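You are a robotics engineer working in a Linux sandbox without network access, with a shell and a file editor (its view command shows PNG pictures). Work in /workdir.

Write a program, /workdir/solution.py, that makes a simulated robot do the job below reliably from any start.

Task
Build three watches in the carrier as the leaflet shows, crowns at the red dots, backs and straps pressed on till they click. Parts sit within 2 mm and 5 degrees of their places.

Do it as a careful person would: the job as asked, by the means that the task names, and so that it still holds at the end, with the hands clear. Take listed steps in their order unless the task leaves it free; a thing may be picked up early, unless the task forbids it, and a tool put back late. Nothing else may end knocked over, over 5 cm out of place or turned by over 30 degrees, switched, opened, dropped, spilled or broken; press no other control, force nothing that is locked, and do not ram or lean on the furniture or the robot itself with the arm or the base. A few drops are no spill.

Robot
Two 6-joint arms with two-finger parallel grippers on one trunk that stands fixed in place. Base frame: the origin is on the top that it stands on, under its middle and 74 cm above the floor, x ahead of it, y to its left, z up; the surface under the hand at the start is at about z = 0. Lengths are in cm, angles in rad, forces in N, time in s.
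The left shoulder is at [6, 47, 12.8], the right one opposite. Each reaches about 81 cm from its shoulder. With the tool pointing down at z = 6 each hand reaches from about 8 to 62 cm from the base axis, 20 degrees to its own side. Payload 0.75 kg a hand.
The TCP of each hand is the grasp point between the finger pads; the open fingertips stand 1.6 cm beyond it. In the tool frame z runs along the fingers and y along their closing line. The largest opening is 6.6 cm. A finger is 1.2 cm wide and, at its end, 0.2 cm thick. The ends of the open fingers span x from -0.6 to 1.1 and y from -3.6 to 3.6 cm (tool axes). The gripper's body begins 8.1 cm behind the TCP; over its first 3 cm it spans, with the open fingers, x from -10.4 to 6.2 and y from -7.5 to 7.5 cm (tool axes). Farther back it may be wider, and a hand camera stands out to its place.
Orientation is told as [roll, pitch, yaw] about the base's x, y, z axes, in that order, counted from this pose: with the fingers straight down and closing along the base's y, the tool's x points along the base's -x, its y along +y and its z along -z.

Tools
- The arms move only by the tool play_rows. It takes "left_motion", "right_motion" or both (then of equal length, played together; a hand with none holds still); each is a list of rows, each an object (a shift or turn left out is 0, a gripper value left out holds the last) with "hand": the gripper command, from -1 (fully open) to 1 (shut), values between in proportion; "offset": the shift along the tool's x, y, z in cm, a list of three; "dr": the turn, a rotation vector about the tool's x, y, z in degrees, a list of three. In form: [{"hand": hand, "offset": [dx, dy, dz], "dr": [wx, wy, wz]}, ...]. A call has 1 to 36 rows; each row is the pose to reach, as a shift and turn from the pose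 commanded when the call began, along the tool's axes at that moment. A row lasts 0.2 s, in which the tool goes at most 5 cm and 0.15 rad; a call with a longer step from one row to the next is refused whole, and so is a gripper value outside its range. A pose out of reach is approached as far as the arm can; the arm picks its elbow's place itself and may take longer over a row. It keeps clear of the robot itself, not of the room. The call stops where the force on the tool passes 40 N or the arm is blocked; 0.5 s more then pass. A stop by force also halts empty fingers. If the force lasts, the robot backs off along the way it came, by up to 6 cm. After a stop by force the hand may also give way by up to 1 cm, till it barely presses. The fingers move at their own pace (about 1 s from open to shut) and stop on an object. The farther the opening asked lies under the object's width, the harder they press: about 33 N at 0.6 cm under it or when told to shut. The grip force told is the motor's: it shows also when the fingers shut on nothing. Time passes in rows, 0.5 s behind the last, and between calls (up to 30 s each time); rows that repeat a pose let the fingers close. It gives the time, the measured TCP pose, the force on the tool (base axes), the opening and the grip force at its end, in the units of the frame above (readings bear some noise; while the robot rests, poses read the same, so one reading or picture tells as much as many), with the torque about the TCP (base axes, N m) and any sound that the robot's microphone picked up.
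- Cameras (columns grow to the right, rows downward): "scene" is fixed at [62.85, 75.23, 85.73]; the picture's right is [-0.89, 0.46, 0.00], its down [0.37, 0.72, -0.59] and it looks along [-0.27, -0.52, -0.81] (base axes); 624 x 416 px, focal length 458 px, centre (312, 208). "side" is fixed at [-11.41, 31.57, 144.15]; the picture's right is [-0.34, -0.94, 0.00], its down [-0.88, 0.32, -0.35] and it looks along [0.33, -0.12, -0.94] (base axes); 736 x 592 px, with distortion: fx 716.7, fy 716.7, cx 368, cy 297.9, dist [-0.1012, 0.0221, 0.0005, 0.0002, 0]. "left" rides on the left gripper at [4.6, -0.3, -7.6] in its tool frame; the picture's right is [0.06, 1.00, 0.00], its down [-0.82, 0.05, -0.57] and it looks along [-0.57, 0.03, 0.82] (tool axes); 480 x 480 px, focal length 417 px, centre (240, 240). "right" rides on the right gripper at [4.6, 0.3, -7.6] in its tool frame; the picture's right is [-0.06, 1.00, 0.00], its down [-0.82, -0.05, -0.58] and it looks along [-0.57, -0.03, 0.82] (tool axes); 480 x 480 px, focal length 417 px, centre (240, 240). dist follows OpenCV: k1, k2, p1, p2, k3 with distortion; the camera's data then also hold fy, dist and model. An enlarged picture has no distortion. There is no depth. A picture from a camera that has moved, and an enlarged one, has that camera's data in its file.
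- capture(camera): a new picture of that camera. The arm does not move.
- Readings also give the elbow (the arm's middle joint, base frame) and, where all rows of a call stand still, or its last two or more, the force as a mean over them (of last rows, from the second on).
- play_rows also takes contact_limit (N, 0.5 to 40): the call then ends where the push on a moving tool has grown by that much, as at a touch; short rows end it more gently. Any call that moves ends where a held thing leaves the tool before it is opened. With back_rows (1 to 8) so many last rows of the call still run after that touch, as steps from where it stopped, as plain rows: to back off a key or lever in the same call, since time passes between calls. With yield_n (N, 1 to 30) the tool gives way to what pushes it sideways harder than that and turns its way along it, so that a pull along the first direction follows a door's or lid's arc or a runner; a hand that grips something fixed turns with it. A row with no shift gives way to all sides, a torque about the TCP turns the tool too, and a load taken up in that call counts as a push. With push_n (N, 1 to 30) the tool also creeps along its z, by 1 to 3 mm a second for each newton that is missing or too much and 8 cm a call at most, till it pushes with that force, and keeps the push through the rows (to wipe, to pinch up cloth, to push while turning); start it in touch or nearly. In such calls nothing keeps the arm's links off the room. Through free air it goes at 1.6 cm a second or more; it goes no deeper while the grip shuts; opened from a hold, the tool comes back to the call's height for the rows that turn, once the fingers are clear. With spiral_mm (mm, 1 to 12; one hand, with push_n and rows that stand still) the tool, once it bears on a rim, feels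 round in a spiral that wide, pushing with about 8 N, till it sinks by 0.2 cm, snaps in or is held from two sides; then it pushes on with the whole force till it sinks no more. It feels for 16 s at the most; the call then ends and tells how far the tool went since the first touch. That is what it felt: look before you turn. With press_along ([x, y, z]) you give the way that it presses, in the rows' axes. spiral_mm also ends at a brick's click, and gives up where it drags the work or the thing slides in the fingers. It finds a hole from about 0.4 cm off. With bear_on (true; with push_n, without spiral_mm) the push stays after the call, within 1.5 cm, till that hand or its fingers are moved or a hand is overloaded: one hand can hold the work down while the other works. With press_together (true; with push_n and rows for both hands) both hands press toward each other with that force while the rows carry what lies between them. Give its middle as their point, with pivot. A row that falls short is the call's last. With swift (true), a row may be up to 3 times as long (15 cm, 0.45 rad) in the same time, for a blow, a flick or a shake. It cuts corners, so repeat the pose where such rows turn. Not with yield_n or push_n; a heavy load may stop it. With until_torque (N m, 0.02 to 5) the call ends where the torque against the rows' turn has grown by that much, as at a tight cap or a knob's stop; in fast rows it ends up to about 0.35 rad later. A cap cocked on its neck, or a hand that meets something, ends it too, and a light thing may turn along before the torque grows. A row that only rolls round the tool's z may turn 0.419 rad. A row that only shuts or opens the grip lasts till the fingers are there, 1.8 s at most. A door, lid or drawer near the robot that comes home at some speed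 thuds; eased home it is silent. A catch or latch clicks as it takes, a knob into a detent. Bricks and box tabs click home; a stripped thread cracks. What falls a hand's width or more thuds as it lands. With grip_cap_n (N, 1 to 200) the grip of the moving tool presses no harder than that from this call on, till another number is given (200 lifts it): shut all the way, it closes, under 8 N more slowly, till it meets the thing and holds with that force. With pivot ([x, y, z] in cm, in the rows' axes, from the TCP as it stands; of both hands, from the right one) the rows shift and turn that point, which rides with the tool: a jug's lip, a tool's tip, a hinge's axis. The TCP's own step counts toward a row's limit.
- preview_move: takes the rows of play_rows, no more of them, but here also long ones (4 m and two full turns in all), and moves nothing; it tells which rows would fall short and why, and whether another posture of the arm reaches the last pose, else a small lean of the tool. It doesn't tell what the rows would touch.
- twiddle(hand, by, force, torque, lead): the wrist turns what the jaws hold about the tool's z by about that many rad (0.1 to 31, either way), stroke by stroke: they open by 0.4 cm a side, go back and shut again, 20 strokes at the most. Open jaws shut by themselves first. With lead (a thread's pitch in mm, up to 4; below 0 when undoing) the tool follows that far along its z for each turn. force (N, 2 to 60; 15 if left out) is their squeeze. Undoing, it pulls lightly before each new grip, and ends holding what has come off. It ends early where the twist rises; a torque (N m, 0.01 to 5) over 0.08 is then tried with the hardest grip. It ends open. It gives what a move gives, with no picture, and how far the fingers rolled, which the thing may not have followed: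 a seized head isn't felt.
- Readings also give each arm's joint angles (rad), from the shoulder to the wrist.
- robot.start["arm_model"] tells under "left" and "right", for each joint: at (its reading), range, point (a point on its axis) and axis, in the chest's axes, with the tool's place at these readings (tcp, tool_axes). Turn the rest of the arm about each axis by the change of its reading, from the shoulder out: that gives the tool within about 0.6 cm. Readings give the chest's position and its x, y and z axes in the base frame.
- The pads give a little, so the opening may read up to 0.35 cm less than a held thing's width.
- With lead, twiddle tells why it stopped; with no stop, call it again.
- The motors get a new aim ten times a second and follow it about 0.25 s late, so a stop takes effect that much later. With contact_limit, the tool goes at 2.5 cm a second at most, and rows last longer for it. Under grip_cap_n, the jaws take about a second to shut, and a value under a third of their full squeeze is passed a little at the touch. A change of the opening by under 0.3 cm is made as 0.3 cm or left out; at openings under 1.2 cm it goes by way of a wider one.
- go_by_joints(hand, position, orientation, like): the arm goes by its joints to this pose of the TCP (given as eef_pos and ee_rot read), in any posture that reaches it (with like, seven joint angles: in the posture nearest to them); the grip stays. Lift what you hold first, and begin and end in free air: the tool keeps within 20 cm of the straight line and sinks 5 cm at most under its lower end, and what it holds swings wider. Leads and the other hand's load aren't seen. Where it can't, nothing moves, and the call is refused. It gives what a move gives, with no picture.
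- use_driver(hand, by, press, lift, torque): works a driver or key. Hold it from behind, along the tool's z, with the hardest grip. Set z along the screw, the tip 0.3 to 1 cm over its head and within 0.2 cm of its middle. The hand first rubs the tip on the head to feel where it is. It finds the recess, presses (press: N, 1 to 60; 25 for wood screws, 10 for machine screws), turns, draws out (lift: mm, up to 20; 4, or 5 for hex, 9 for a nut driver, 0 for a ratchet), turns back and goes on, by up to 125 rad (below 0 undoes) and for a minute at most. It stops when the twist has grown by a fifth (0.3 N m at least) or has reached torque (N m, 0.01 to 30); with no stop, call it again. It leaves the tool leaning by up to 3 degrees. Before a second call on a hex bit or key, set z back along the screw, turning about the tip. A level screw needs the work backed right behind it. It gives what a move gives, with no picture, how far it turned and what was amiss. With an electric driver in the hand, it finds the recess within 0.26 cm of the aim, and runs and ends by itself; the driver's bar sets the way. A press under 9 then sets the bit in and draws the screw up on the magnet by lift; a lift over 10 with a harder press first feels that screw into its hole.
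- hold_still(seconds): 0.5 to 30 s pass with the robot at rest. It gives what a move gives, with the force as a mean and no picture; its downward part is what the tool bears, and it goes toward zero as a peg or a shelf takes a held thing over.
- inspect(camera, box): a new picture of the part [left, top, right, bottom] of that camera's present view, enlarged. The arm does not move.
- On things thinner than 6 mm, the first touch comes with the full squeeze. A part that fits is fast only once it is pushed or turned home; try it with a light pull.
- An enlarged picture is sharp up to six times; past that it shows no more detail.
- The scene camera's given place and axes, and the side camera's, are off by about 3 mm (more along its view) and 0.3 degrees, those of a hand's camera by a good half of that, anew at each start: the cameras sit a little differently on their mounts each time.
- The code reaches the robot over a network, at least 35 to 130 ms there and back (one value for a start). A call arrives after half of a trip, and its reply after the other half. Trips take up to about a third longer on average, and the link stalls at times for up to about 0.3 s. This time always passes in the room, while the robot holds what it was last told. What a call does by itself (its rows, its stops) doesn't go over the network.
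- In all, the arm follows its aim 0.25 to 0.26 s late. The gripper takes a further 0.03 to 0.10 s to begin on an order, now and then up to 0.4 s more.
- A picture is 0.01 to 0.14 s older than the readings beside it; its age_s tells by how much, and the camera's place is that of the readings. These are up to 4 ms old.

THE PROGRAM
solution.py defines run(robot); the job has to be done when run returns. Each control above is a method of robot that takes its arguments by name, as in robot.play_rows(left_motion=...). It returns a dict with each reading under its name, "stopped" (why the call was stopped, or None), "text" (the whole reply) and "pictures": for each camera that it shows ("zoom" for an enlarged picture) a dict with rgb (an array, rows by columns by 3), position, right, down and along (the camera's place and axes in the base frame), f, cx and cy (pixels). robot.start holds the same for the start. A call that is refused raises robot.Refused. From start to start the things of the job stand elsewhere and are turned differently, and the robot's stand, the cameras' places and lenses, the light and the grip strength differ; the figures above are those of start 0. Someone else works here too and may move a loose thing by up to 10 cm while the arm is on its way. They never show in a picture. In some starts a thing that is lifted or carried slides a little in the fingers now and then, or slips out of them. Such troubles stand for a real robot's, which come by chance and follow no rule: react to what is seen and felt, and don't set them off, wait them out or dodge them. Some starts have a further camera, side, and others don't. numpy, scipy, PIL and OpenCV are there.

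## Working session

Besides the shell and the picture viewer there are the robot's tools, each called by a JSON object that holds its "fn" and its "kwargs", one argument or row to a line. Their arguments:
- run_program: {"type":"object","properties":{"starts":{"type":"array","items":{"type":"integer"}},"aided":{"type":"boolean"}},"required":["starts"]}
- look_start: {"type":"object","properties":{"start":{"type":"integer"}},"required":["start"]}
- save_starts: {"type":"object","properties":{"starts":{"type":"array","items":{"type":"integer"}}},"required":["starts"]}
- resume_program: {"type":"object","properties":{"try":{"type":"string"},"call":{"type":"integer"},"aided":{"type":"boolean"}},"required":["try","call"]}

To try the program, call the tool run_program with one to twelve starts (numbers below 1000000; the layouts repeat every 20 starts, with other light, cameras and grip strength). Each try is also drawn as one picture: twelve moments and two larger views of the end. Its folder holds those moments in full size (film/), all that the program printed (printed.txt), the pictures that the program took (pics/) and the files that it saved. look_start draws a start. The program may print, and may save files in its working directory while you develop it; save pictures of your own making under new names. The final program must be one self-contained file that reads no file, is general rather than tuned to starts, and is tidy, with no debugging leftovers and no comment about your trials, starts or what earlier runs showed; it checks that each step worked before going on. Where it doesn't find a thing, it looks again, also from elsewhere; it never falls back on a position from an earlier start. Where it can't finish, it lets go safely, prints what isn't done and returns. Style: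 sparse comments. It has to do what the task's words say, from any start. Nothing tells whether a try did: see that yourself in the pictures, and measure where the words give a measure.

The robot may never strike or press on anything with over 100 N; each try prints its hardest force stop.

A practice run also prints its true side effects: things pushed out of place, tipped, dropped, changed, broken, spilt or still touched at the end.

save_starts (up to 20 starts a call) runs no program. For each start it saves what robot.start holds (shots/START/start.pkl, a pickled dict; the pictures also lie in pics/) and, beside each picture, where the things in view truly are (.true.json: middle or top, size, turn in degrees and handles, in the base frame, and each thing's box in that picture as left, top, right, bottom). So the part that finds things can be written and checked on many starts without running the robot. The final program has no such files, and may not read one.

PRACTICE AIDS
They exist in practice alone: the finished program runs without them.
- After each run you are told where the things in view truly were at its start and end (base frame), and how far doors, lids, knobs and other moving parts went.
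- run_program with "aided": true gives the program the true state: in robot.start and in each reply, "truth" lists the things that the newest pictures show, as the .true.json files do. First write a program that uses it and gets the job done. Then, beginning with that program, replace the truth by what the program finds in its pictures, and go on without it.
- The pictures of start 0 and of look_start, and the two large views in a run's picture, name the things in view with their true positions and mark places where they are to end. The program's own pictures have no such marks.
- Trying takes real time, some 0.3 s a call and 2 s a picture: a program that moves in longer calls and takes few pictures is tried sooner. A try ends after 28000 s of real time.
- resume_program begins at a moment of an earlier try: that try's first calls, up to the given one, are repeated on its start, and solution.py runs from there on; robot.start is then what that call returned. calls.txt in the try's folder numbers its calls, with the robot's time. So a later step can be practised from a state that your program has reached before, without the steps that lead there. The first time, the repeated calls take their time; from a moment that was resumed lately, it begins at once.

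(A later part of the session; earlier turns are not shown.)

```bash
cd /workdir && cat src/g_job.py | sed -n 1,520p
```

```text
# ---------------------------------------------------------------- the job

class Hold:
    """A way to grip a part: the fingertips' place and turn on it, and its width there.
    With a final hold the part can be seated or, if it lies upside down, turned over."""

    def __init__(self, point, yaw, width, cost=0.0, final=True, lean=0):
        self.hand, self.width, self.cost, self.final = leaning(upright(*point, np.radians(yaw)), lean), width, cost, final
        self.leans = (0, 6) if lean else (0, 6, -6, 12, -12, 18, -18)
        self.place = point, yaw % 180


def across(places, z, width, cost, final=False):
    return [Hold((0, y, z), yaw, width, cost + 0.1 * (yaw < 0), final) for y in places for yaw in (90, -90)]


def along(z, width, cost, final=False):
    return [Hold((0, 0, z), yaw, width, cost + 0.1 * (yaw == 0), final) for yaw in (180, 0)]


def strap_holds(*places):
    return [Hold((0, y, 0.25), yaw, 2.2, 0.7 * k + 2 * (yaw < 0), k < 2) for k, y in enumerate(places) for yaw in (90, -90)]


def under_holds(first, second, z, width, *places):
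    return ([Hold((0, y, z + 0.17), yaw, width, lean=-28) for y, yaw in ((first, 90), (second, -90))]
            + across({first, second, *places}, z, width, 0.0))


class Kind:
    """How a kind of part is handled. entry and release are heights over the seat; play is the leeway sideways."""

    def __init__(self, side, ground, z, base, seat, room, squeeze, entry, release, play, top, holds, under):
        self.side, self.ground, self.z = side, ground, z
        self.base, self.seat = base, pose(seat)
        self.room, self.squeeze, self.top, self.holds = room, squeeze, top, (holds, under)
        self.entry, self.release, self.play = entry, release, play


KINDS = {
    'case': Kind('left', 'mat', 0.0, None, (0, 0, 0.035), 1.0, 10, 0.36, (-0.1, 0.15), 0.15, None,
                 [Hold((0, 0, 0.58), yaw, 4.6, yaw / 1800) for yaw in (0, 180)]
                 + across((-0.95, 0.95), 0.58, 3.9, 1.5, True) + across((-2.8, 2.8), 0.45, 2.98, 3.0),
                 under_holds(1.3, -1.3, 0.25, 3.9) + across((-2.8, 2.8), 0.45, 2.98, 1.5)),
    'board': Kind('left', 'tray', 1.3, 'case', (0, 0, 0.325), 0.32, 8, 0.75, (0.45, 0.78), 0.15, (0, -0.2, 0.12),
                  across((-0.35,), 0.12, 2.6, 0.0, True) + across((0.35, -1.05), 0.12, 2.6, 1.5, True) + along(0.12, 3.65, 2.0),
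                  under_holds(0, 0, 0.1, 3.18, -0.8, 0.7) + along(0.1, 3.86, 0.5)),
    'cell': Kind('left', 'tray', 1.3, 'board', (0, -0.35, 0.12), 0.9, 6, 0.3, (-0.1, 0.1), 0.07, (0, 0, 0.35),
                 across((0,), 0.18, 2.1, 0.0, True) + along(0.18, 2.5, 1.0) + across((-0.8, 0.8), 0.18, 2.1, 2.0),
                 under_holds(0.6, -0.6, 0.13, 2.1) + along(0.13, 2.5, 0.5)),
    'back': Kind('right', 'tray', 1.3, 'case', (0, 0, 0.78), 0.9, 8, 0.3, (0.0, 0.3), 0.12, (0, 0, 0.6),
                 along(0.12, 4.5, 0.0, True) + across((0,), 0.12, 3.8, 0.2, True) + across((-1.1, 1.1), 0.12, 3.8, 2.0),
                 under_holds(0, 0, 0.08, 3.8, -1.1, 1.1) + along(0.08, 4.5, 0.5)),
    'buckle': Kind('right', 'tray', 1.0, 'case', (0, -2.35, 0.325), 1.0, 10, 0.63, (0.0, 0.4), 0.15, (0, -0.35, 0.6),
                   strap_holds(-3.1, -4.3, -1.8, -5.6, -0.5), under_holds(-5.6, -2.5, 0.2, 2.2, -4, -0.5)),
    'holed': Kind('right', 'tray', 1.0, 'case', (0, 2.35, 0.325), 1.0, 10, 0.63, (0.0, 0.4), 0.15, (0, 0.35, 0.6),
                  strap_holds(1.8, 5.0, 3.4, 7.0, 0.5, 9.5), under_holds(3, 8.9, 0.1, 2.2, 6, 0.5)),
}
STRAPS = ('buckle', 'holed')
PRESSED = ('back', *STRAPS)
ENLARGED = {'cell': ((0, 0, 0.4), 3.2)}
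SPARE = {'case': (-8.6, 8.6), 'board': (-9.6, -6.5, 8.6), 'cell': (-10, -6.5, 8.6), 'back': (-9.4, -6.5, 8.6),
         'buckle': (-3.3, 14.5), 'holed': (-12.0, 2.8)}
VIEWS = {'left': [(38, 20, 0), (36, 44, 0), (17, 14, -90), (17, 33, -150), (53, 42, 0), (30, 58, 40), (26, 28, 0),
                  (29, 3, 0), (14, 0, -90), (46, 30, 0), (20, 64, 90)],
         'right': [(27, -24, 0), (28, -44, 0), (22, -33, 30), (36, -34, 0), (36, -50, 0), (24, -14, 0), (34, -16, 0),
                   (20, -48, 60), (20, -24, 60), (28, -60, -30), (29, -3, 0)]}
BODY = np.array([[x, k * y, -z] for k in (-1, 0, 1) for x, y, z in (
    (-10.6, 3, 10), (-10.6, 3, 16), (-6.5, 5, 10), (-2.5, 7.5, 10), (2.5, 7.5, 10), (6.5, 2.5, 10))])
LYING = [0.2, 0.2, 0.005, 0.002, 0.002, 0.05]
ALOFT = 5.5
ATTEMPTS = 14


def fingertips(openings):
    """Points that the ends of the fingers take up at these openings, with a small margin."""
    return np.array([[x * (1 + 0.6 * up), k * (opening / 2 + thick * (0.22 + 0.4 * up)), 0.02 - up] for opening in openings
                     for k in (-1, 1) for x in (-0.6, -0.2, 0.2, 0.6) for thick in (0, 1) for up in (0, 0.25, 0.6, 1.2)])


class Part:
    def __init__(self, name, lane, tint):
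        self.name, self.kind, self.lane = name, KINDS[name], lane
        self.tint = tint if tints_of(name)[0] else None
        self.label = '%s of the %s watch' % (name + ' strap' * (name in STRAPS), tint)
        self.at = self.base = None
        self.trail, self.tried = [], []
        self.done = self.clicked = self.taken = False
        self.touches, self.proud, self.losses = 0, np.inf, 0
        self.lay(False)

    def lay(self, under):
        """Note whether it lies upside down."""
        self.under, self.form = under, self.name + ' under' * under
        self.shape, self.middle = shape_of(self.form, self.tint), bounds(self.form).mean(0)
        self.holds = self.kind.holds[under]

    @property
    def seat(self):
        return (pose((self.lane, 0, 0)) if self.base is None else self.base.at) @ self.kind.seat

    def on_plate(self, x=0.0, y=0.0):
        droop = {'buckle': 0.018, 'holed': -0.018}.get(self.form, 0)
        return pose((x, y, PLATE - 3 * abs(droop)), turn([droop, 0, 0]))

    def lose(self, *places):
        self.at, self.trail = None, [np.array(xy[:2]) for xy in places]
        self.losses += 1

    def fault(self):
        """How far it is from its seat: sideways, in height, in tilt and in yaw."""
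        off = inv(self.seat) @ self.at
        return norm(off[:2, 3]), off[2, 3], np.pi if self.under else tilt_of(off), abs(yaw_of(off))

    def seated(self):
        """Whether it lies in its seat, or on it if it has yet to be pressed."""
        side, height, tilt, yaw = self.fault()
        if self.name in PRESSED:
            return side < 0.22 and height < (0.24 if self.name == 'back' else 0.4) and tilt < 0.12 and yaw < 0.07
        return side < 0.17 and height < 0.13 and tilt < 0.06 and yaw < 0.07

    def lies_level(self):
        """Whether its height is known, because it lies on the plate or on the floor of its seat."""
        return (self.seated() and self.name not in PRESSED) or (tilt_of(self.at) < 0.09 and self.at[2, 3] < PLATE + 0.3)

    def home(self):
        if self.name in PRESSED:
            return self.seated() and (self.clicked or (self.touches >= 3 and self.fault()[1] < 0.07))
        if self.name == 'cell':
            # A cell fits tightly and may stand too little proud to show, so the fingertips feel its height.
            return self.caught() and self.proud < 0.05 * self.touches
        return self.seated()

    def caught(self):
        """Whether it hangs on the rim of its seat."""
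        side, height, tilt, yaw = self.fault()
        return self.kind.top is not None and side < 0.3 and height < self.kind.entry + 0.1 and tilt < 0.3 and yaw < 0.15


class Job:
    def __init__(self, robot):
        self.arms = {side: Arm(robot, side) for side in ('left', 'right')}
        self.Refused = robot.Refused
        self.parts, self.shots, self.gone, self.losses, self.vain = [], [], [], [], []
        self.carrier = self.shape = None
        self.fresh = {side: list(views) for side, views in VIEWS.items()}

    def other(self, arm):
        return self.arms['right' if arm.side == 'left' else 'left']

    # ------------------------------------------------------------ moving about

    def hazard(self, arm, hand):
        """How far the gripper's body would come into the room of the leaflet, the pole or the arm's own foot."""
        x, y, z = apply(hand, BODY).T
        depth = [6 - np.hypot(x, y), 11 - norm(np.c_[x, y] - arm.chain.shoulder[:2], axis=1)]
        if self.carrier is not None:
            depth.append(np.minimum(x - self.carrier[0, 3] - 21.5 - 0.55 * z, 36 - np.abs(y)) / 3)
        return 2 * max(0, np.max(depth))

    def strain(self, arm, hand, rise=3.0):
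        """How awkward a hand pose is for an arm."""
        q = arm.joints_for(hand) if arm.span(hand) < 67 else None
        if q is None or (rise and arm.joints_for(lifted(hand, rise)) is None):
            return np.inf
        return (5 * max(0, 1.25 - q[2]) ** 2 + 12 * max(0, 0.9 - q[2]) + 4 * max(0, abs(q[5]) - 2.7)
                + self.hazard(arm, hand))

    def park(self, arm):
        if not arm.parked:
            self.go(arm, upright(26, 42 * arm.sign, 20), alone=False)
            arm.parked = True

    def clearance(self, arm, goal):
        """The least height over a place at which what the hand holds passes over the trays and the watches."""
        corners = np.vstack([apply(hand @ arm.grasp, arm.held.shape.corners()) - hand[:3, 3] for hand in (arm.hand, goal)])
        margin = 0.8 + 0.06 * norm(corners, axis=1).max() + max(0.2, -corners[:, 2].min())
        carrier = arm.carrier(goal)
        tall = carrier[2, 3] + (1.5 if any(p.name == 'back' and p.at is not None for p in self.parts) else 1.1)

        def floor(xy):
            outside = np.abs(apply(inv(carrier), corners + [*xy, 0])[:, :2]) - [10.5, 12]
            return margin + np.interp(norm(np.maximum(outside, 0), axis=1).min(), [2, 5], [tall, 1.9])

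        return floor

    def go(self, arm, goal, opening=None, height=ALOFT, alone=True):
        if alone:
            self.park(self.other(arm))
        floor = self.clearance(arm, goal) if arm.held else lambda xy: height
        if self.carrier is not None and (norm(apart(arm.hand, goal)[:3]) > 12 or norm(apart(arm.hand, goal)[3:]) > 0.6):
            # Beside the leaflet the hand comes and goes without turning.
            for T in (arm.hand, goal):
                if T[0, 3] > self.carrier[0, 3] + 18:
                    xy = self.carrier[0, 3] + 11, T[1, 3] + 3 * arm.sign
                    via = pose((*xy, max(T[2, 3], floor(xy))), T[:3, :3])
                    if arm.joints_for(via) is not None:
                        arm.travel(via, floor, opening)
        arm.travel(goal, floor, opening)

    def view(self, arm, x, y, heading, height, sides=(0,)):
        """The best hand pose from which, shifted to these sides, to look at a place, or None."""
        options = []
        for swing in np.radians([0, 30, -30, 60, -60, 90, -90, 135, -135, 180]):
            for lean in (0, 12, -12):
                hand = leaning(upright(0, 0, height, heading + swing), lean)
                eye, ray = (hand @ inv(arm.mount))[:3, 3], hand[:3, :3] @ [-0.45, 0, 1]
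                hand[:2, 3] = (x, y) - (eye + ray * (1.2 - eye[2]) / ray[2])[:2]
                strain = max(self.strain(arm, hand @ pose((0, side, 0)), 0) for side in sides)
                options.append((strain + 0.8 * abs(swing) + lean / 30, hand))
            if min(cost for cost, _ in options) < 0.8 * abs(swing) + 0.3:
                break
        cost, hand = min(options, key=lambda option: option[0])
        return hand if cost < 8 else None

    def shoot(self, arm, x, y, heading, height=23.0):
        hand = self.view(arm, x, y, heading, height)
        if hand is None:
            return None
        self.go(arm, hand, OPEN)
        pic = arm.look()
        pic.found, pic.arm = {}, arm
        self.shots.append(pic)
        return pic

    # ------------------------------------------------------------ the carrier

    def find_carrier(self):
        plain = shape_of('carrier', ('other',) * 3)
        labels = [[], [], []]
        for arm in (self.arms['right'], self.arms['left']):
            places = [(30, 3 * arm.sign), (30, 14 * arm.sign), (22, 5 * arm.sign), (38, 5 * arm.sign), (30, -6 * arm.sign)]
            if self.carrier is not None:
                places.insert(0, apply(self.carrier, (-4 * arm.sign, 0, 0))[:2])
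            for x, y in places:
                pic = self.shoot(arm, x, y, 0.0, 19.0)
                nests = detect(pic, 'nest', 'plate', 1.4, -np.pi / 2) if pic else []
                fits = [fit(pic, plain, inv(pic.eye) @ T @ pose((-lane, 0, 0)), [1, 1, 1, 0.06, 0.06, 0.06], pic.blocked,
                            reach=16) for _, T, _ in nests[:2] for lane in LANES]
                best = best_of(fits)
                if best.share > 0.7:
                    self.carrier = arm.learn(pic, best.M)
                    arm.note_carrier(self.carrier)
                    for seen, lane in zip(labels, LANES):
                        like = Likeness(pic, [(shape_of('nest', 'pink'), best.M @ pose((lane, 0, 0)))] + pic.blocked)
                        if like.shown > 0.5 and 'pink' in like.colours:
                            seen.append((like.rosy['pink'], like.colours['pink'].sum() / like.colours['gold'].sum()))
                    if arm.side == 'right' or all(labels):
                        break
        if not (all(labels) and all(arm.carriers for arm in self.arms.values())):
            raise Trouble('the carrier was not found')
        rosy, light = np.array([np.max(seen, 0) for seen in labels]).T
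        pink = rosy.argmax()
        black = min((k for k in range(3) if k != pink), key=lambda k: light[k])
        self.prepare(tuple('pink' if k == pink else 'black' if k == black else 'white' for k in range(3)))

    def prepare(self, tints):
        self.tints, self.shape = tints, shape_of('carrier', tints)
        # Pink goes first, since in a glare it may pass for white.
        for name, kind in KINDS.items():
            for k in sorted(range(3), key=lambda k: tints[k] != 'pink'):
                part = Part(name, LANES[k], tints[k])
                part.base = next((p for p in self.parts if p.lane == part.lane and p.name == kind.base), None)
                self.parts.append(part)

    def scene(self, arm, pic, M, but=None):
        """All that a picture shows, with the carrier at M."""
        things = [(p.shape, M @ p.at) for p in self.parts if p.at is not None and p is not but]
        if arm.held not in (None, but):
            things.append((arm.held.shape, arm.mount @ arm.grasp))
        return things + [(self.shape, M)] * (but is not self) + pic.blocked

    def carrier_in(self, arm, pic):
        """Fit the carrier in a picture that was taken after a long move."""
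        M, fits = inv(pic.eye) @ arm.carrier(), []
        for slide in (30, 60):
            fits.append(fit(pic, self.shape, M, [1, 1, 1, 0.06, 0.06, 0.06], self.scene(arm, pic, M, self), 'mat', slide, 16))
            if fits[-1].share > 0.6:
                break
        return best_of(fits)

    def sight(self, arm, rough=False):
        """Look at the carrier and at what the hand holds; gives the picture, with the carrier's pose in it."""
        pic = arm.look()
        M = self.carrier_in(arm, pic).M if rough else inv(pic.eye) @ arm.carrier()
        if arm.held:
            self.check_grasp(arm, pic, self.scene(arm, pic, M, arm.held))
        f = fit(pic, self.shape, M, [1, 1, 1, 0.03, 0.03, 0.03], self.scene(arm, pic, M, self), slide=8, reach=5.5)
        if f.share < 0.4 or f.count * f.share < 25:
            raise Trouble('the carrier is not where it was')
        arm.note_carrier(arm.learn(pic, f.M))
        pic.M = f.M
        return pic

    def locate(self, arm, pic, part, M, doubt, others, ground, slide):
        """Fit a part that is expected at M in the picture, or within slide px of that."""
        reach = 5.5 if slide < 12 else 11
        if part.name in ENLARGED:
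            middle, size = ENLARGED[part.name]
            at = apply(M, middle)
            zoom = arm.enlarge(pic, at, size + 2 * slide * at[2] / pic.f)
            pic, slide, reach = zoom, slide * zoom.f / pic.f, 1.5 * reach
        return fit(pic, part.shape, M, doubt, others, ground, slide, reach)

    def check_grasp(self, arm, pic, others):
        """Fit the held part, which can only slide and turn between the pads."""
        part = arm.held

        def attempt(pitch, loose, slide):
            grasp = pose(R=turn([0, pitch, 0])) @ arm.grasp
            R, p = inv(grasp)[:3, :3], inv(grasp)[:3, 3]
            spread = np.block([[R, np.cross(p, R.T).T], [np.zeros((3, 3)), R]])
            spread *= [0.1 * loose, 0.03, 0.1 * loose, 0.008 * loose, 0.02 * loose, 0.008]
            return self.locate(arm, pic, part, arm.mount @ grasp, spread @ spread.T, others, 'plate', slide)

        if arm.opening < arm.width - 0.4:
            raise Trouble('the %s has slipped from the fingers' % part.label)
        best = attempt(0, 1, 0)
        if best.share < 0.75:
            rival = best_of(attempt(pitch, 5, 30) for pitch in (0, 0.12, -0.12, 0.3, -0.3, 0.55, -0.55))
            if rival.count * rival.share > 1.3 * best.count * best.share:
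                best = rival
        if best.share < 0.4:
            raise Trouble('the %s is not in the fingers as it was' % part.label)
        arm.grasp = inv(arm.mount) @ best.M

    def measure(self, arm, pic, part, doubt, slide=8):
        """Fit a part that lies on the carrier; says whether it showed."""
        f = self.locate(arm, pic, part, pic.M @ part.at, doubt, self.scene(arm, pic, pic.M, part), 'plate', slide)
        if f.share > 0.5 and f.count > 25:
            part.at = inv(pic.M) @ f.M
            return True
        return False

    def shift_watch(self, arm, pic, lane):
        """The case has some play in its nest, and what is in it goes along."""
        case, *inside = [p for p in self.parts if p.lane == lane and p.done]
        before = case.at
        if self.measure(arm, pic, case, [0.1, 0.1, 0.003, 0.001, 0.001, 0.02]):
            for part in inside:
                part.at = case.at @ inv(before) @ part.at

    # ------------------------------------------------------------ finding a part

    def unknown(self, pic, part, T):
        """Whether a pose is no picture on the leaflet, no part already known and none that was taken away since."""
        age = self.shots.index(pic) if pic in self.shots else len(self.shots)
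        printed = part.name != 'case' and T[0, 3] > self.carrier[0, 3] + 21 and abs(T[1, 3]) < 40
        gone = any(name == part.name and when > age and norm(T[:2, 3] - xy) < 3 for name, xy, when in self.gone)
        known = any(p.name == part.name and p.at is not None and norm(apart(self.on_carrier(pic.arm, p.at), T)[:2]) < 1.2
                    for p in self.parts)
        return not (printed or gone or known)

    def sightings(self, pic, part):
        """Where a picture shows such a part as it was laid out."""
        if part.name not in pic.found:
            heading = None if part.name == 'case' else yaw_of(self.carrier)
            pic.found[part.name] = sorted(detect(pic, part.name, part.kind.ground, part.kind.z, heading), key=lambda s: -s[2])
        return [flat(*T[:3, 3], yaw_of(T)) for tint, T, _ in pic.found[part.name]
                if tint == part.tint and self.unknown(pic, part, T)]

    def laid_out(self, part):
        """Where such a part was seen before, or is seen in new pictures."""
        side = part.kind.side
        for pic in self.shots[::-1]:
            if pic.arm.side == side:
                yield from self.sightings(pic, part)
        while self.fresh[side]:
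            x, y, heading = self.fresh[side].pop(0)
            pic = self.shoot(self.arms[side], x, y, np.radians(heading))
            if pic:
                yield from self.sightings(pic, part)

    def confirm(self, part, guess):
        """The pose of a part that was laid out, seen from close by, or None."""
        plan = self.plan(part, lambda arm: guess)
        self.gone.append((part.name, guess[:2, 3], len(self.shots)))
        pic = plan and self.shoot(plan[0], *apply(guess, part.middle)[:2], heading_of(guess @ plan[2]),
                                  15.0 if part.name == 'holed' else 13.0)
        seen = [T for T in (self.sightings(pic, part) if pic else ()) if part.tint or norm(apart(T, guess)[:2]) < 4]
        return min(seen, key=lambda T: norm(apart(T, guess)[:2]), default=None)

    def register(self, pic):
        """If the newest picture shows the carrier, all that lies on it is known there."""
        f, pic.known = self.carrier_in(pic.arm, pic), []
        if f.share > 0.6 and f.count > 100:
            pic.arm.note_carrier(pic.arm.learn(pic, f.M))
            pic.known = self.scene(pic.arm, pic, f.M)

    def stray(self, pic, part, T):
        """Whether a pose may be that of a dropped part, and not of one that still waits in its place."""
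        waiting = [W for old in self.shots if part.taken and part.name in old.found for W in self.sightings(old, part)]
        return self.unknown(pic, part, T) and all(norm(apart(W, T)[:2]) > 1.5 for W in waiting)

    def dropped(self, pic, part, xy, reach):
        """Where the newest picture may show the part, lying anyhow within reach of xy, and whether upside down."""
        self.register(pic)
        found = [(merit - 0.25 * under, under, T) for under in (False, True)[:2 - (part.name in STRAPS)]
                 for merit, T in strays(pic, part.name + ' under' * under, part.tint, xy, reach)]
        return [(under, T) for merit, under, T in sorted(found, key=lambda s: -s[0]) if merit > 0.85 and self.stray(pic, part, T)]

    def search(self, part, places):
        """Look round places where a part was lost, from three sides."""
        for k, heading in enumerate(np.radians([0, 70, -70]) + 0.5 * np.sin(2.4 * (part.losses - 1))):
            for xy in places:
                arm = min(self.arms.values(), key=lambda arm: norm(xy - arm.chain.shoulder[:2]))
                pic = self.shoot(arm, *xy, heading, 18.0 - 2 * k)
                if pic:
                    yield from self.dropped(pic, part, xy, 11)[:2]
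                    seat = self.on_carrier(arm, part.seat)
                    if part.taken and norm(apply(seat, part.middle)[:2] - xy) < 8:
                        yield False, seat

    def sweep(self, part):
        """Look everywhere."""
        views = [(arm, x, y, np.radians(h)) for arm in self.arms.values() for x, y, h in VIEWS[arm.side]]
        for arm, x, y, heading in sorted(views, key=lambda view: view[0].side != part.kind.side):
            pic = self.shoot(arm, x, y, heading + 0.25, 20.0)
            if pic:
                yield from self.dropped(pic, part, (x, y), 13)[:1]

    def examine(self, arm, part, guess, heading):
        """Settle how a dropped part lies, from two pictures taken close by; gives its pose and the last picture."""
        middle = apply(guess, part.middle)[:2]
        hand = self.view(arm, *middle, heading, 8.0, (-2.5, 2.5))
        if hand is None:
            return None, None
        pics = []
        for side in (-2.5, 2.5):
            self.go(arm, hand @ pose((0, side, 0)), OPEN)
            pics.append(arm.look())
        first, pic = pics
        pic.arm, shift = arm, inv(first.told) @ pic.told
        self.register(pic)
        first.eye, first.known = pic.eye @ inv(shift), [(shape, shift @ M) for shape, M in pic.known]
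        options = [(1.15, part.under, None)]
        for under in (False, True)[:2 - (part.name in STRAPS)]:
            form = part.name + ' under' * under
            starts = [T for p in pics for _, T in strays(p, form, part.tint, middle, 3)[:2]]
            for start in starts + [guess, flat(*guess[:3, 3], yaw_of(guess))] * (under == part.under):
                merit, T = fit_pair(pics, form, part.tint, start)
                if merit and self.stray(pic, part, T):
                    options.append((merit + 0.15 * sum(telltale(p, form, part.tint, T) for p in pics), under, T))
        _, under, T = max(options, key=lambda option: option[0])
        part.lay(under)
        return T, pic

    def check_side(self, arm, part, T):
        """Settle which side of a strap is up: on its underside, the block at its end stands proud of the band."""
        end = np.sign(part.middle[1])
        out = (T[:3, 3] - arm.chain.shoulder)[:2]
        heading = yaw_of(T) + np.pi * (T[:2, 0] @ out < 0)
        pic = self.shoot(arm, *apply(T, (0, 1.5 * end, 0))[:2], heading, 6.0)
        if pic is None:
            return T
        M = fit(pic, part.shape, inv(pic.eye) @ T, [1, 1, 0.5, 0.02, 0.02, 0.04], pic.blocked, 'plate', 30, 11).M
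        zoom = arm.enlarge(pic, apply(M, (0, 0.9 * end, 0.4)), 4.0)
        rise = pose((0, 0, 0.285 if part.name == 'holed' else 0.11))
        upper, under = (fit(zoom, shape_of(form, part.tint), start, [0.1, 0.1, 0.1, 0.01, 0.03, 0.02], pic.blocked, 'plate', 12, 11)
                        for form, start in ((part.name, M), (part.name + ' under', M @ rise)))
        part.lay(bool(under.share > upper.share + 0.03))
        return T @ rise if part.under else T

    def retrieve(self, part, guesses):
        """The pose of a dropped part at the first of the guesses that proves right, and the picture that shows it."""
        for under, guess in guesses:
            part.lay(under)
            middle = apply(guess, part.middle)[:2]
            if sum(norm(middle - xy) < 1.2 for xy in self.vain) < 2:
                plan = self.plan(part, lambda arm: guess)
                T, pic = self.examine(plan[0], part, guess, heading_of(guess @ plan[2])) if plan else (None, None)
                if T is not None:
                    return T, pic
                self.vain.append(middle)
        return None, None

    def find(self, part):
        """The pose of a part, checked from close by; None if it lies on the carrier, where its place is noted."""
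        self.vain = []
        T, pic = self.retrieve(part, self.search(part, part.trail))
        if T is None and part.taken:
            self.losses.append((part.name, part.tint, part.trail[0]))
        for guess in self.laid_out(part) if T is None and not part.taken else ():
            part.lay(False)
            part.trail, T = [], self.confirm(part, guess)
            if T is None:
                part.lose(apply(guess, part.middle))
                T, pic = self.retrieve(part, self.search(part, part.trail))
            if T is not None:
                break
        if T is None:
            places = [xy for *sort, xy in self.losses if sort == [part.name, part.tint]]
            T, pic = self.retrieve(part, chain(self.search(part, places), self.sweep(part)))
        if T is None:
            raise Missing('the %s was not found' % part.label)
        self.gone.append((part.name, T[:2, 3], len(self.shots)))
        if part.form == 'back' and abs(wrap(yaw_of(T) - yaw_of(self.carrier))) > np.pi / 2:
            T = T @ flat(yaw=np.pi)
        if pic is None:
            return T
        arm, carrier = pic.arm, pic.arm.carrier()
        part.trail = [apply(T, part.middle)[:2]]
        if part.name in STRAPS:
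            T = self.check_side(arm, part, T)
        x, y, _ = apply(inv(carrier) @ T, part.middle)
        if not pic.known or abs(x) > 12.5 or abs(y - 1.2) > 13.6:
            return T
        part.at = inv(carrier) @ T
        if part.fault()[0] < 0.4 and not part.under:
            grip = self.plan(part, lambda arm: self.on_carrier(arm, part.at))
            arm, grip = (grip[0], grip[2]) if grip else (arm, part.holds[0].hand)
            self.go(arm, lifted(self.on_carrier(arm, part.at) @ grip, 2.0), OPEN)
            self.inspect(arm, part, rough=True)
        return None

    # ------------------------------------------------------------ planning

    def on_carrier(self, arm, at):
```

```bash
cd /workdir && cat src/g_job.py | sed -n 520,900p
```

```text
    def on_carrier(self, arm, at):
        return arm.carrier(self.carrier @ at) @ at

    def spare_places(self, part):
        taken = [apply(p.at, p.middle) for p in self.parts if p.at is not None and not p.done and p is not part]
        spots = [part.on_plate(x, y) for x in (-4, 4) for y in SPARE[part.name]]
        return [T for T in spots if all(norm(apply(T, part.middle) - at) > 7 for at in taken)] or spots

    def room(self, part, hold, at):
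        """How much wider than a part at that place the fingers can come down beside it; 0 if something is in their way."""
        things = [(self.shape, np.eye(4))] + [(p.shape, p.at) for p in self.parts if p.at is not None and p is not part]
        most = min(0.9 if part.under else part.kind.room, (1.0, 0.5, 0.32)[len(part.tried) % 3])
        bottom = apply(at, part.shape.corners())[:, 2].min()
        for room in (most, 0.5, 0.32):
            points = apply(lifted(at @ hold.hand, 0.06), fingertips((hold.width + 0.1, hold.width + room + 0.1)))
            points[:, 2] = np.maximum(points[:, 2], bottom + 0.15)
            if room <= most and not any(shape.holds(apply(inv(T), points)).any() for shape, T in things):
                return room
        return 0

    def best_grip(self, arm, holds, poses):
        best = np.inf, None, None
        for hold, price in holds:
            for lean in hold.leans:
                grip, cost = leaning(hold.hand, lean), price + (lean / 19) ** 2
                for T in poses:
                    if cost < best[0]:
                        cost += self.strain(arm, T @ grip)
                if cost < best[0]:
                    best = cost, hold, grip
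        return best

    def brink(self, arm):
        """The cost and the hand pose, over the carrier's far edge, with which an arm can turn a part over."""
        hands = [leaning(upright(x, FAR_EDGE + 1, PLATE + 2, np.pi / 2), 40) for x in (-4, 4)]
        return min(((self.strain(arm, self.on_carrier(arm, hand)), hand) for hand in hands), key=lambda pair: pair[0])

    def last_move(self, arm, part, holds, T):
        """The cost, hold and grip with which an arm takes a part from T to its seat, or turns it over."""
        poses = [T] if part.under else [T, self.on_carrier(arm, part.seat)]
        cost, hold, grip = self.best_grip(arm, [pair for pair in holds if pair[0].final], poses)
        return cost + (self.brink(arm)[0] if part.under else 0), hold, grip

    def plan(self, part, where):
        """The arm, hold and grip for a part that lies at where(arm), and the spare place, if it needs to go there first."""
        arm = self.arms[part.kind.side]
        T = where(arm)
        at = inv(arm.carrier(T)) @ T if part.at is None else part.at
        holds = [(hold, hold.cost + 2.5 * part.tried.count(hold.place) + 8 * (self.room(part, hold, at) == 0)
                  + 8 * abs((T @ hold.hand)[2, 1])) for hold in part.holds]
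        holds.sort(key=lambda pair: pair[1])
        options = [(np.inf,) * 5]
        # A part that lies aslant is gripped roughly, so it is first laid flat.
        if tilt_of(T) < 0.15:
            options += [(*self.last_move(arm, part, holds, where(arm)), arm, None) for arm in self.arms.values()]
        if min(option[0] for option in options) > 1.2:
            usual = [(hold, hold.cost) for hold in part.holds]
            holds = [pair for pair in holds if not (part.under and pair[0].final)]
            for spot in self.spare_places(part):
                more = min(self.last_move(arm, part, usual, self.on_carrier(arm, spot))[0] for arm in self.arms.values())
                more += 4 if part.at is not None and part.lies_level() else 1.2
                for arm in self.arms.values() if more < min(option[0] for option in options) else ():
                    cost, hold, grip = self.best_grip(arm, holds, [where(arm), self.on_carrier(arm, spot)])
                    options.append((cost + more, hold, grip, arm, spot))
        cost, hold, grip, arm, spot = min(options, key=lambda option: option[0])
        return (arm, hold, grip, spot) if cost < 40 else None

    # ------------------------------------------------------------ handling

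    def servo(self, arm, observe, goal, across, low, high, tries=4, learn=True, spare=0.0):
        """Move until a look shows the hand at goal(): within across sideways (at the last try spare more), and between
        low and high over it."""
        sink = 0
        for left in range(tries)[::-1]:
            arm.settle(lifted(goal(), -sink), across * 0.7, min(-low, high) * 0.7, 3 if learn else 1, learn)
            observe()
            point = arm.grasp if arm.held else np.eye(4)
            miss = apart(goal() @ point, arm.hand @ point)
            if (norm(miss[:2]) < across + spare * (left == 0) and low < miss[2] < high and abs(miss[5]) < 0.025
                    and norm(miss[3:5]) < 0.05):
                return True
            if not learn and miss[2] > high:
                sink = min(0.25, sink + 0.7 * miss[2])
        return False

    def pick(self, arm, part, hold, grip, T):
        """Take a part that lies about at T."""
        kind, where = part.kind, [T]
        room = self.room(part, hold, inv(arm.carrier(T)) @ T if part.at is None else part.at) or 0.32
        strayed = bool(part.trail) if part.at is None else not part.lies_level()

        def fail(how):
            part.lose(apply(where[0], part.middle))
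            raise Trouble(how % part.label)

        def observe(rough=False):
            if part.at is not None:
                pic = self.sight(arm, rough)
                doubt = [0.2, 0.2, 0.03, 0.01, 0.01, 0.05] if strayed else LYING
                if not self.measure(arm, pic, part, doubt, 15 if rough else 8):
                    fail('the %s is not where it was put')
                where[0] = arm.carrier() @ part.at
                return
            pic = arm.look()
            tilt = 0.04 if rough else 0.015
            f = max((self.locate(arm, pic, part, inv(pic.eye) @ where[0], [1, 1, 1, tilt, tilt, 0.1], pic.blocked, ground,
                                 35 if rough else 10) for ground in (('mat', 'tray') if strayed else (kind.ground,))),
                    key=lambda f: f.share)
            if f.share < 0.5:
                fail('the %s is not where it was seen')
            where[0] = pic.eye @ f.M if strayed else arm.learn(pic, f.M)

        def goal(height):
            return where[0] @ lifted(grip, height)

        part.trail = [apply(T, part.middle)[:2]]
        clear = bounds(part.form)[1, 2] - grip[2, 3] + 0.35 + 0.5 * abs(hold.hand[2, 0])
        sink = min(0.4, 0.12 * (1 + len(part.tried))) if strayed else 0.08 * (part.form == 'board')
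        part.tried.append(hold.place)
        self.go(arm, goal(3.0), min(OPEN, hold.width + 2.5))
        observe(True)
        arm.fingers(hold.width + room)
        close = min(0.15, room / 4)
        if not self.servo(arm, observe, lambda: goal(clear), close, -0.25, 0.4, spare=0.05):
            raise Trouble('the hand did not come to rest over the %s' % part.label)
        self.servo(arm, observe, lambda: goal(-sink), close + 0.12, -0.15, 0.1 + 0.08 * (sink > 0), 3, False)
        grasp = inv(arm.hand) @ where[0]
        if inv(grasp)[2, 3] - grip[2, 3] > 0.25:
            fail('the fingers did not get down round the %s')
        arm.fingers(0, grip_cap_n=kind.squeeze)
        if abs(arm.opening - hold.width + 0.05) > 0.25:
            arm.fingers(max(hold.width, arm.opening) + room)
            fail('the fingers missed the %s')
        square = np.zeros(6)
        square[1] = -(grasp @ grip)[1, 3]
        square[[3, 5]] = -turn_of(grasp @ grip)[[0, 2]]
        arm.held, arm.grasp, arm.width = part, step_pose(square) @ grasp, arm.opening
        part.at, part.tried, part.touches, part.proud, part.clicked, part.taken = None, [], 0, np.inf, False, True
        arm.step(lifted(arm.hand, 1.5), False)

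    def turn_over(self, arm):
        """Draw the hanging end of the held part over the carrier's far edge, which swings it right side up."""
        part, hand = arm.held, self.brink(arm)[1]

        def goal(carrier, y, z):
            corners = apply(hand @ arm.grasp, part.shape.corners())
            return carrier @ pose((0, FAR_EDGE + y - corners[:, 1].min(), PLATE + z - corners[:, 2].min())) @ hand

        known = arm.levels, arm.carriers
        self.go(arm, goal(arm.carrier(self.carrier @ hand), -9, 3.0))
        self.sight(arm, True)
        carrier, (arm.levels, arm.carriers) = arm.carrier(), known
        self.go(arm, goal(carrier, 1.2, 1.0))
        arm.settle(goal(carrier, 1.2, -0.7), 0.3, 0.1)
        x, _, z = (inv(carrier) @ arm.hand)[:3, 3]
        length = z - PLATE + 1
        for y, z in ((0.6 * length, z), (length + 1.2, PLATE + 1.0)):
            arm.step(carrier @ pose((x, FAR_EDGE - y, z), hand[:3, :3]), False)
        arm.fingers(arm.opening + 1)
        arm.held = None
        part.lay(False)
        part.lose(apply(carrier, (x, FAR_EDGE - 1.2 - np.ptp(bounds(part.form)[:, 1]) / 2, 0)))
        arm.step(arm.hand @ pose((0, 0, -2.5)), False)

    def put(self, arm, spot):
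        """Set the held part into its seat, or onto a spare place of the carrier."""
        part, kind = arm.held, arm.held.kind
        first, width, clicks = arm.grasp, arm.opening, arm.clicks

        def goal(height):
            at = part.seat if spot is None else spot
            return lifted(self.on_carrier(arm, at), height) @ inv(arm.grasp)

        def observe(rough=False):
            self.sight(arm, rough)
            slid = step_of(arm.grasp @ inv(first))
            if spot is None and (abs(slid[0]) > 0.6 or abs(slid[4]) > 0.2):
                raise Trouble('the %s has slid in the fingers' % part.label)

        self.go(arm, goal(2.0))
        observe(True)
        for attempt in range(4):
            if spot is None:
                entry, (low, high), across, play = kind.entry, kind.release, 0.08, kind.play
                if part.name == 'cell':
                    # The fingertips come to rest on the board's frame.
                    low, high = np.add(kind.release, max(0.1, 0.33 - inv(arm.grasp)[2, 3]))
            else:
                entry, (low, high), across, play = 0.8, (-0.2, 0.3), 0.25, 0.35
            aim = (low + high) / 2
            self.servo(arm, observe, lambda: goal(entry + 0.25), across, -0.2, 0.25)
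            if self.servo(arm, observe, lambda: goal(aim), play, low - aim, high - aim + 0.05 * attempt, 3, False, 0.04 * attempt):
                break
        else:
            raise Trouble('the %s did not go down into its place' % part.label)
        at = inv(arm.carrier()) @ arm.hand @ arm.grasp
        inside = spot is None and part.name in ('board', 'cell')
        arm.fingers(width + (0.32 if inside else 0.8))
        if inside and part.name == 'board':
            # The open fingers would lift the case; they close again over the board, which has dropped into it.
            arm.fingers(width - 0.4)
            if arm.opening > width - 0.15:
                arm.fingers(0)
                raise Trouble('the %s did not drop into the case' % part.label)
        elif inside and arm.squeeze > 3:
            arm.fingers(arm.opening + 0.3)
        at[2, 3] = (part.seat if spot is None else spot)[2, 3] + 0.12 * (spot is None and part.name in PRESSED)
        part.at, part.clicked, arm.held = at, arm.clicks > clicks, None
        arm.step(lifted(arm.hand, 1.5), False)
        self.inspect(arm, part, 4.0 if part.name == 'holed' else 1.0)

    def inspect(self, arm, part, back=1.0, rough=False):
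        """Look at a part that was let go, from that far back; if it does not show, from elsewhere."""
        here, at = arm.hand, part.at
        for shift, rise in ((-back, 2.0), (1.5 if back > 0 else -2.5, 4.5)):
            hand = flat(*here[:2, 3], here[2, 3] + rise, heading_of(here)) @ pose((shift, 0, 0))
            hand[:3, :3] = here[:3, :3]
            self.go(arm, hand if arm.joints_for(hand) is not None else here, OPEN, 0)
            pic = self.sight(arm, rough)
            if part.base:
                self.shift_watch(arm, pic, part.lane)
            if ((not rough and self.measure(arm, pic, part, [0.2, 0.2, 0.2, 0.05, 0.05, 0.05]))
                    or self.measure(arm, pic, part, [0.5, 0.5, 0.4, 0.2, 0.2, 0.2], 40)):
                break
        else:
            part.lose(apply(self.on_carrier(arm, at), part.middle))
            raise Trouble('the %s is not where it was let go' % part.label)
        if part.lies_level():
            rest = pose((0, 0, part.seat[2, 3])) if part.seated() else part.on_plate()
            eye = inv(pic.M)[:3, 3]
            ray = part.at[:3, 3] - eye
            part.at = flat(*(eye + ray * (rest[2, 3] - eye[2]) / ray[2])[:2], 0, yaw_of(part.at)) @ rest
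            self.measure(arm, pic, part, LYING)

    def touch(self, part, spot, opening, point, forces, sway=0.0):
        """Bring the fingertips down to spot on the carrier and press at a point of it."""
        turns = (0, np.pi) if opening or part.name in STRAPS else np.pi / 2 * np.array([1, -1, 2, 0])
        options = [(self.strain(arm, self.on_carrier(arm, hand)) + (lean / 9) ** 2 + arm.parked
                    + 0.2 * abs(wrap(heading_of(self.carrier @ hand) - heading_of(arm.hand))), arm, hand)
                   for arm in self.arms.values() for yaw in turns for lean in (0, 6, -6, 12, -12)
                   for hand in [spot @ leaning(upright(0, 0, 0, yaw), lean) @ pose((-0.45 * np.sign(lean), 0, 0))]]
        _, arm, hand = min(options, key=lambda option: option[0])

        def goal(height):
            return lifted(self.on_carrier(arm, hand), height)

        self.go(arm, goal(2.5), opening, 4.5)
        self.sight(arm, True)
        if not self.servo(arm, lambda: self.sight(arm), lambda: goal(0.6), 0.1, -0.2, 0.25, spare=0.1):
            raise Trouble('the hand did not come to rest over the %s' % part.label)
        clicks = arm.clicks
        part.touches += 1
        arm.step(goal(0.1), False)
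        arm.press(apply(inv(hand) @ spot, point), forces, sway)
        part.clicked |= arm.clicks > clicks
        self.free(arm)
        if part.name == 'cell':
            self.sight(arm)
            part.proud = (inv(arm.carrier() @ part.seat) @ arm.hand @ inv(hand) @ spot)[2, 3] - part.kind.top[2]
        arm.step(goal(1.5), False)
        part.at = flat(*part.at[:2, 3], part.seat[2, 3], yaw_of(part.at))
        self.inspect(arm, part, -1.2 if opening else 1.0)

    def nudge(self, part):
        """Rub a part down off the rim of its seat."""
        forces = (4, 9 + 4 * part.touches) if part.name == 'cell' else (4,)
        self.touch(part, flat(*apply(part.at, part.kind.top), yaw_of(part.seat)), 0, (0, 0, 0), forces, 3.0)

    def press(self, part):
        """Press a back home with the shut fingers, or a strap with one finger while the other holds the watch down."""
        forces = (4, 8, 12, 16, 20, 23, 26, 29, 32, 35)
        if part.name == 'back':
            return self.touch(part, part.seat @ pose(part.kind.top), 0, (0, 0, 0), forces)
        end, roll = np.sign(part.kind.top[1]), 0.064 + 0.015 * min(part.touches, 2)
        spot = part.seat @ pose((0, -1.97 * end, 0.6 + 2.3 * roll), turn([-roll * end, 0, 0]))
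        self.touch(part, spot, 4.4, (0, 1.8 * end, 0), forces)

    def free(self, arm):
        """Get the hand back into free air after a stop."""
        if arm.sent is None:
            for _ in range(4):
                if arm.hand[2, 3] > 4.5:
                    break
                arm.send([np.r_[arm.hand[2, :3] * k, 0, 0, 0] for k in (0.7, 1.4, 2.1, 2.1)])
            arm.anchor()

    def recover(self, blind=False):
        """Lift the hands clear after a fault, and lay down what one still holds."""
        for arm in self.arms.values():
            part, place = arm.held, arm.hand[:2, 3]
            if part:
                for _ in range(4):
                    before = arm.opening
                    arm.fingers(0)
                    if arm.opening > before - 0.03:
                        break
                if arm.opening < 0.1:
                    arm.held, start = None, part.trail[0]
                    part.lose(place + unit(start - place) * min(4, norm(start - place)), (start + place) / 2, start)
            self.free(arm)
            if arm.hand[2, 3] < 4:
                arm.step(lifted(arm.hand, 1.5), False)
            if arm.held:
                spot = min(self.spare_places(part), key=lambda T: self.strain(arm, self.on_carrier(arm, T) @ inv(arm.grasp))
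                           + 0.01 * norm(self.on_carrier(arm, T)[:2, 3] - place))
                if not blind and abs(arm.opening - arm.width) < 0.3:
                    return self.put(arm, spot)
                goal = self.on_carrier(arm, spot) @ inv(arm.grasp)
                goal = goal if self.strain(arm, goal) < 8 else upright(*place, 3.2, heading_of(arm.hand))
                self.go(arm, lifted(goal, 1.5))
                arm.settle(lifted(goal, 0.5), 0.5, 0.25)
                arm.fingers(arm.opening + 1)
                arm.held = None
                part.lose(arm.hand[:, 3])
                arm.step(lifted(arm.hand, 1.5), False)

    def advance(self, part):
        """Take the next step toward getting a part home."""
        T = self.find(part) if part.at is None else None
        if T is None and part.home():
            part.done = True
        elif T is None and part.seated() and part.name in PRESSED and part.touches < 4:
            self.press(part)
        elif T is None and part.caught() and part.touches < 3:
            self.nudge(part)
        else:
            def where(arm):
                return self.on_carrier(arm, part.at) if T is None else T
            plan = self.plan(part, where)
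            if plan is None:
                raise Trouble('the %s is out of reach' % part.label)
            arm, hold, grip, spot = plan
            self.pick(arm, part, hold, grip, where(arm))
            if part.under and spot is None:
                self.turn_over(arm)
            else:
                self.put(arm, spot)

    def install(self, part):
        faults = 0
        for _ in range(ATTEMPTS):
            try:
                if faults:
                    self.recover(faults > 1)
                    faults = 0
                self.advance(part)
                if part.done:
                    return
            except Missing as trouble:
                print(trouble)
                return
            except (Trouble, self.Refused) as trouble:
                print(trouble)
                faults += 1
        self.recover(True)

    def run(self):
        self.find_carrier()
        for part in self.parts:
            if part.base is None or part.base.done:
                self.install(part)
        for arm in self.arms.values():
            self.park(arm)
```

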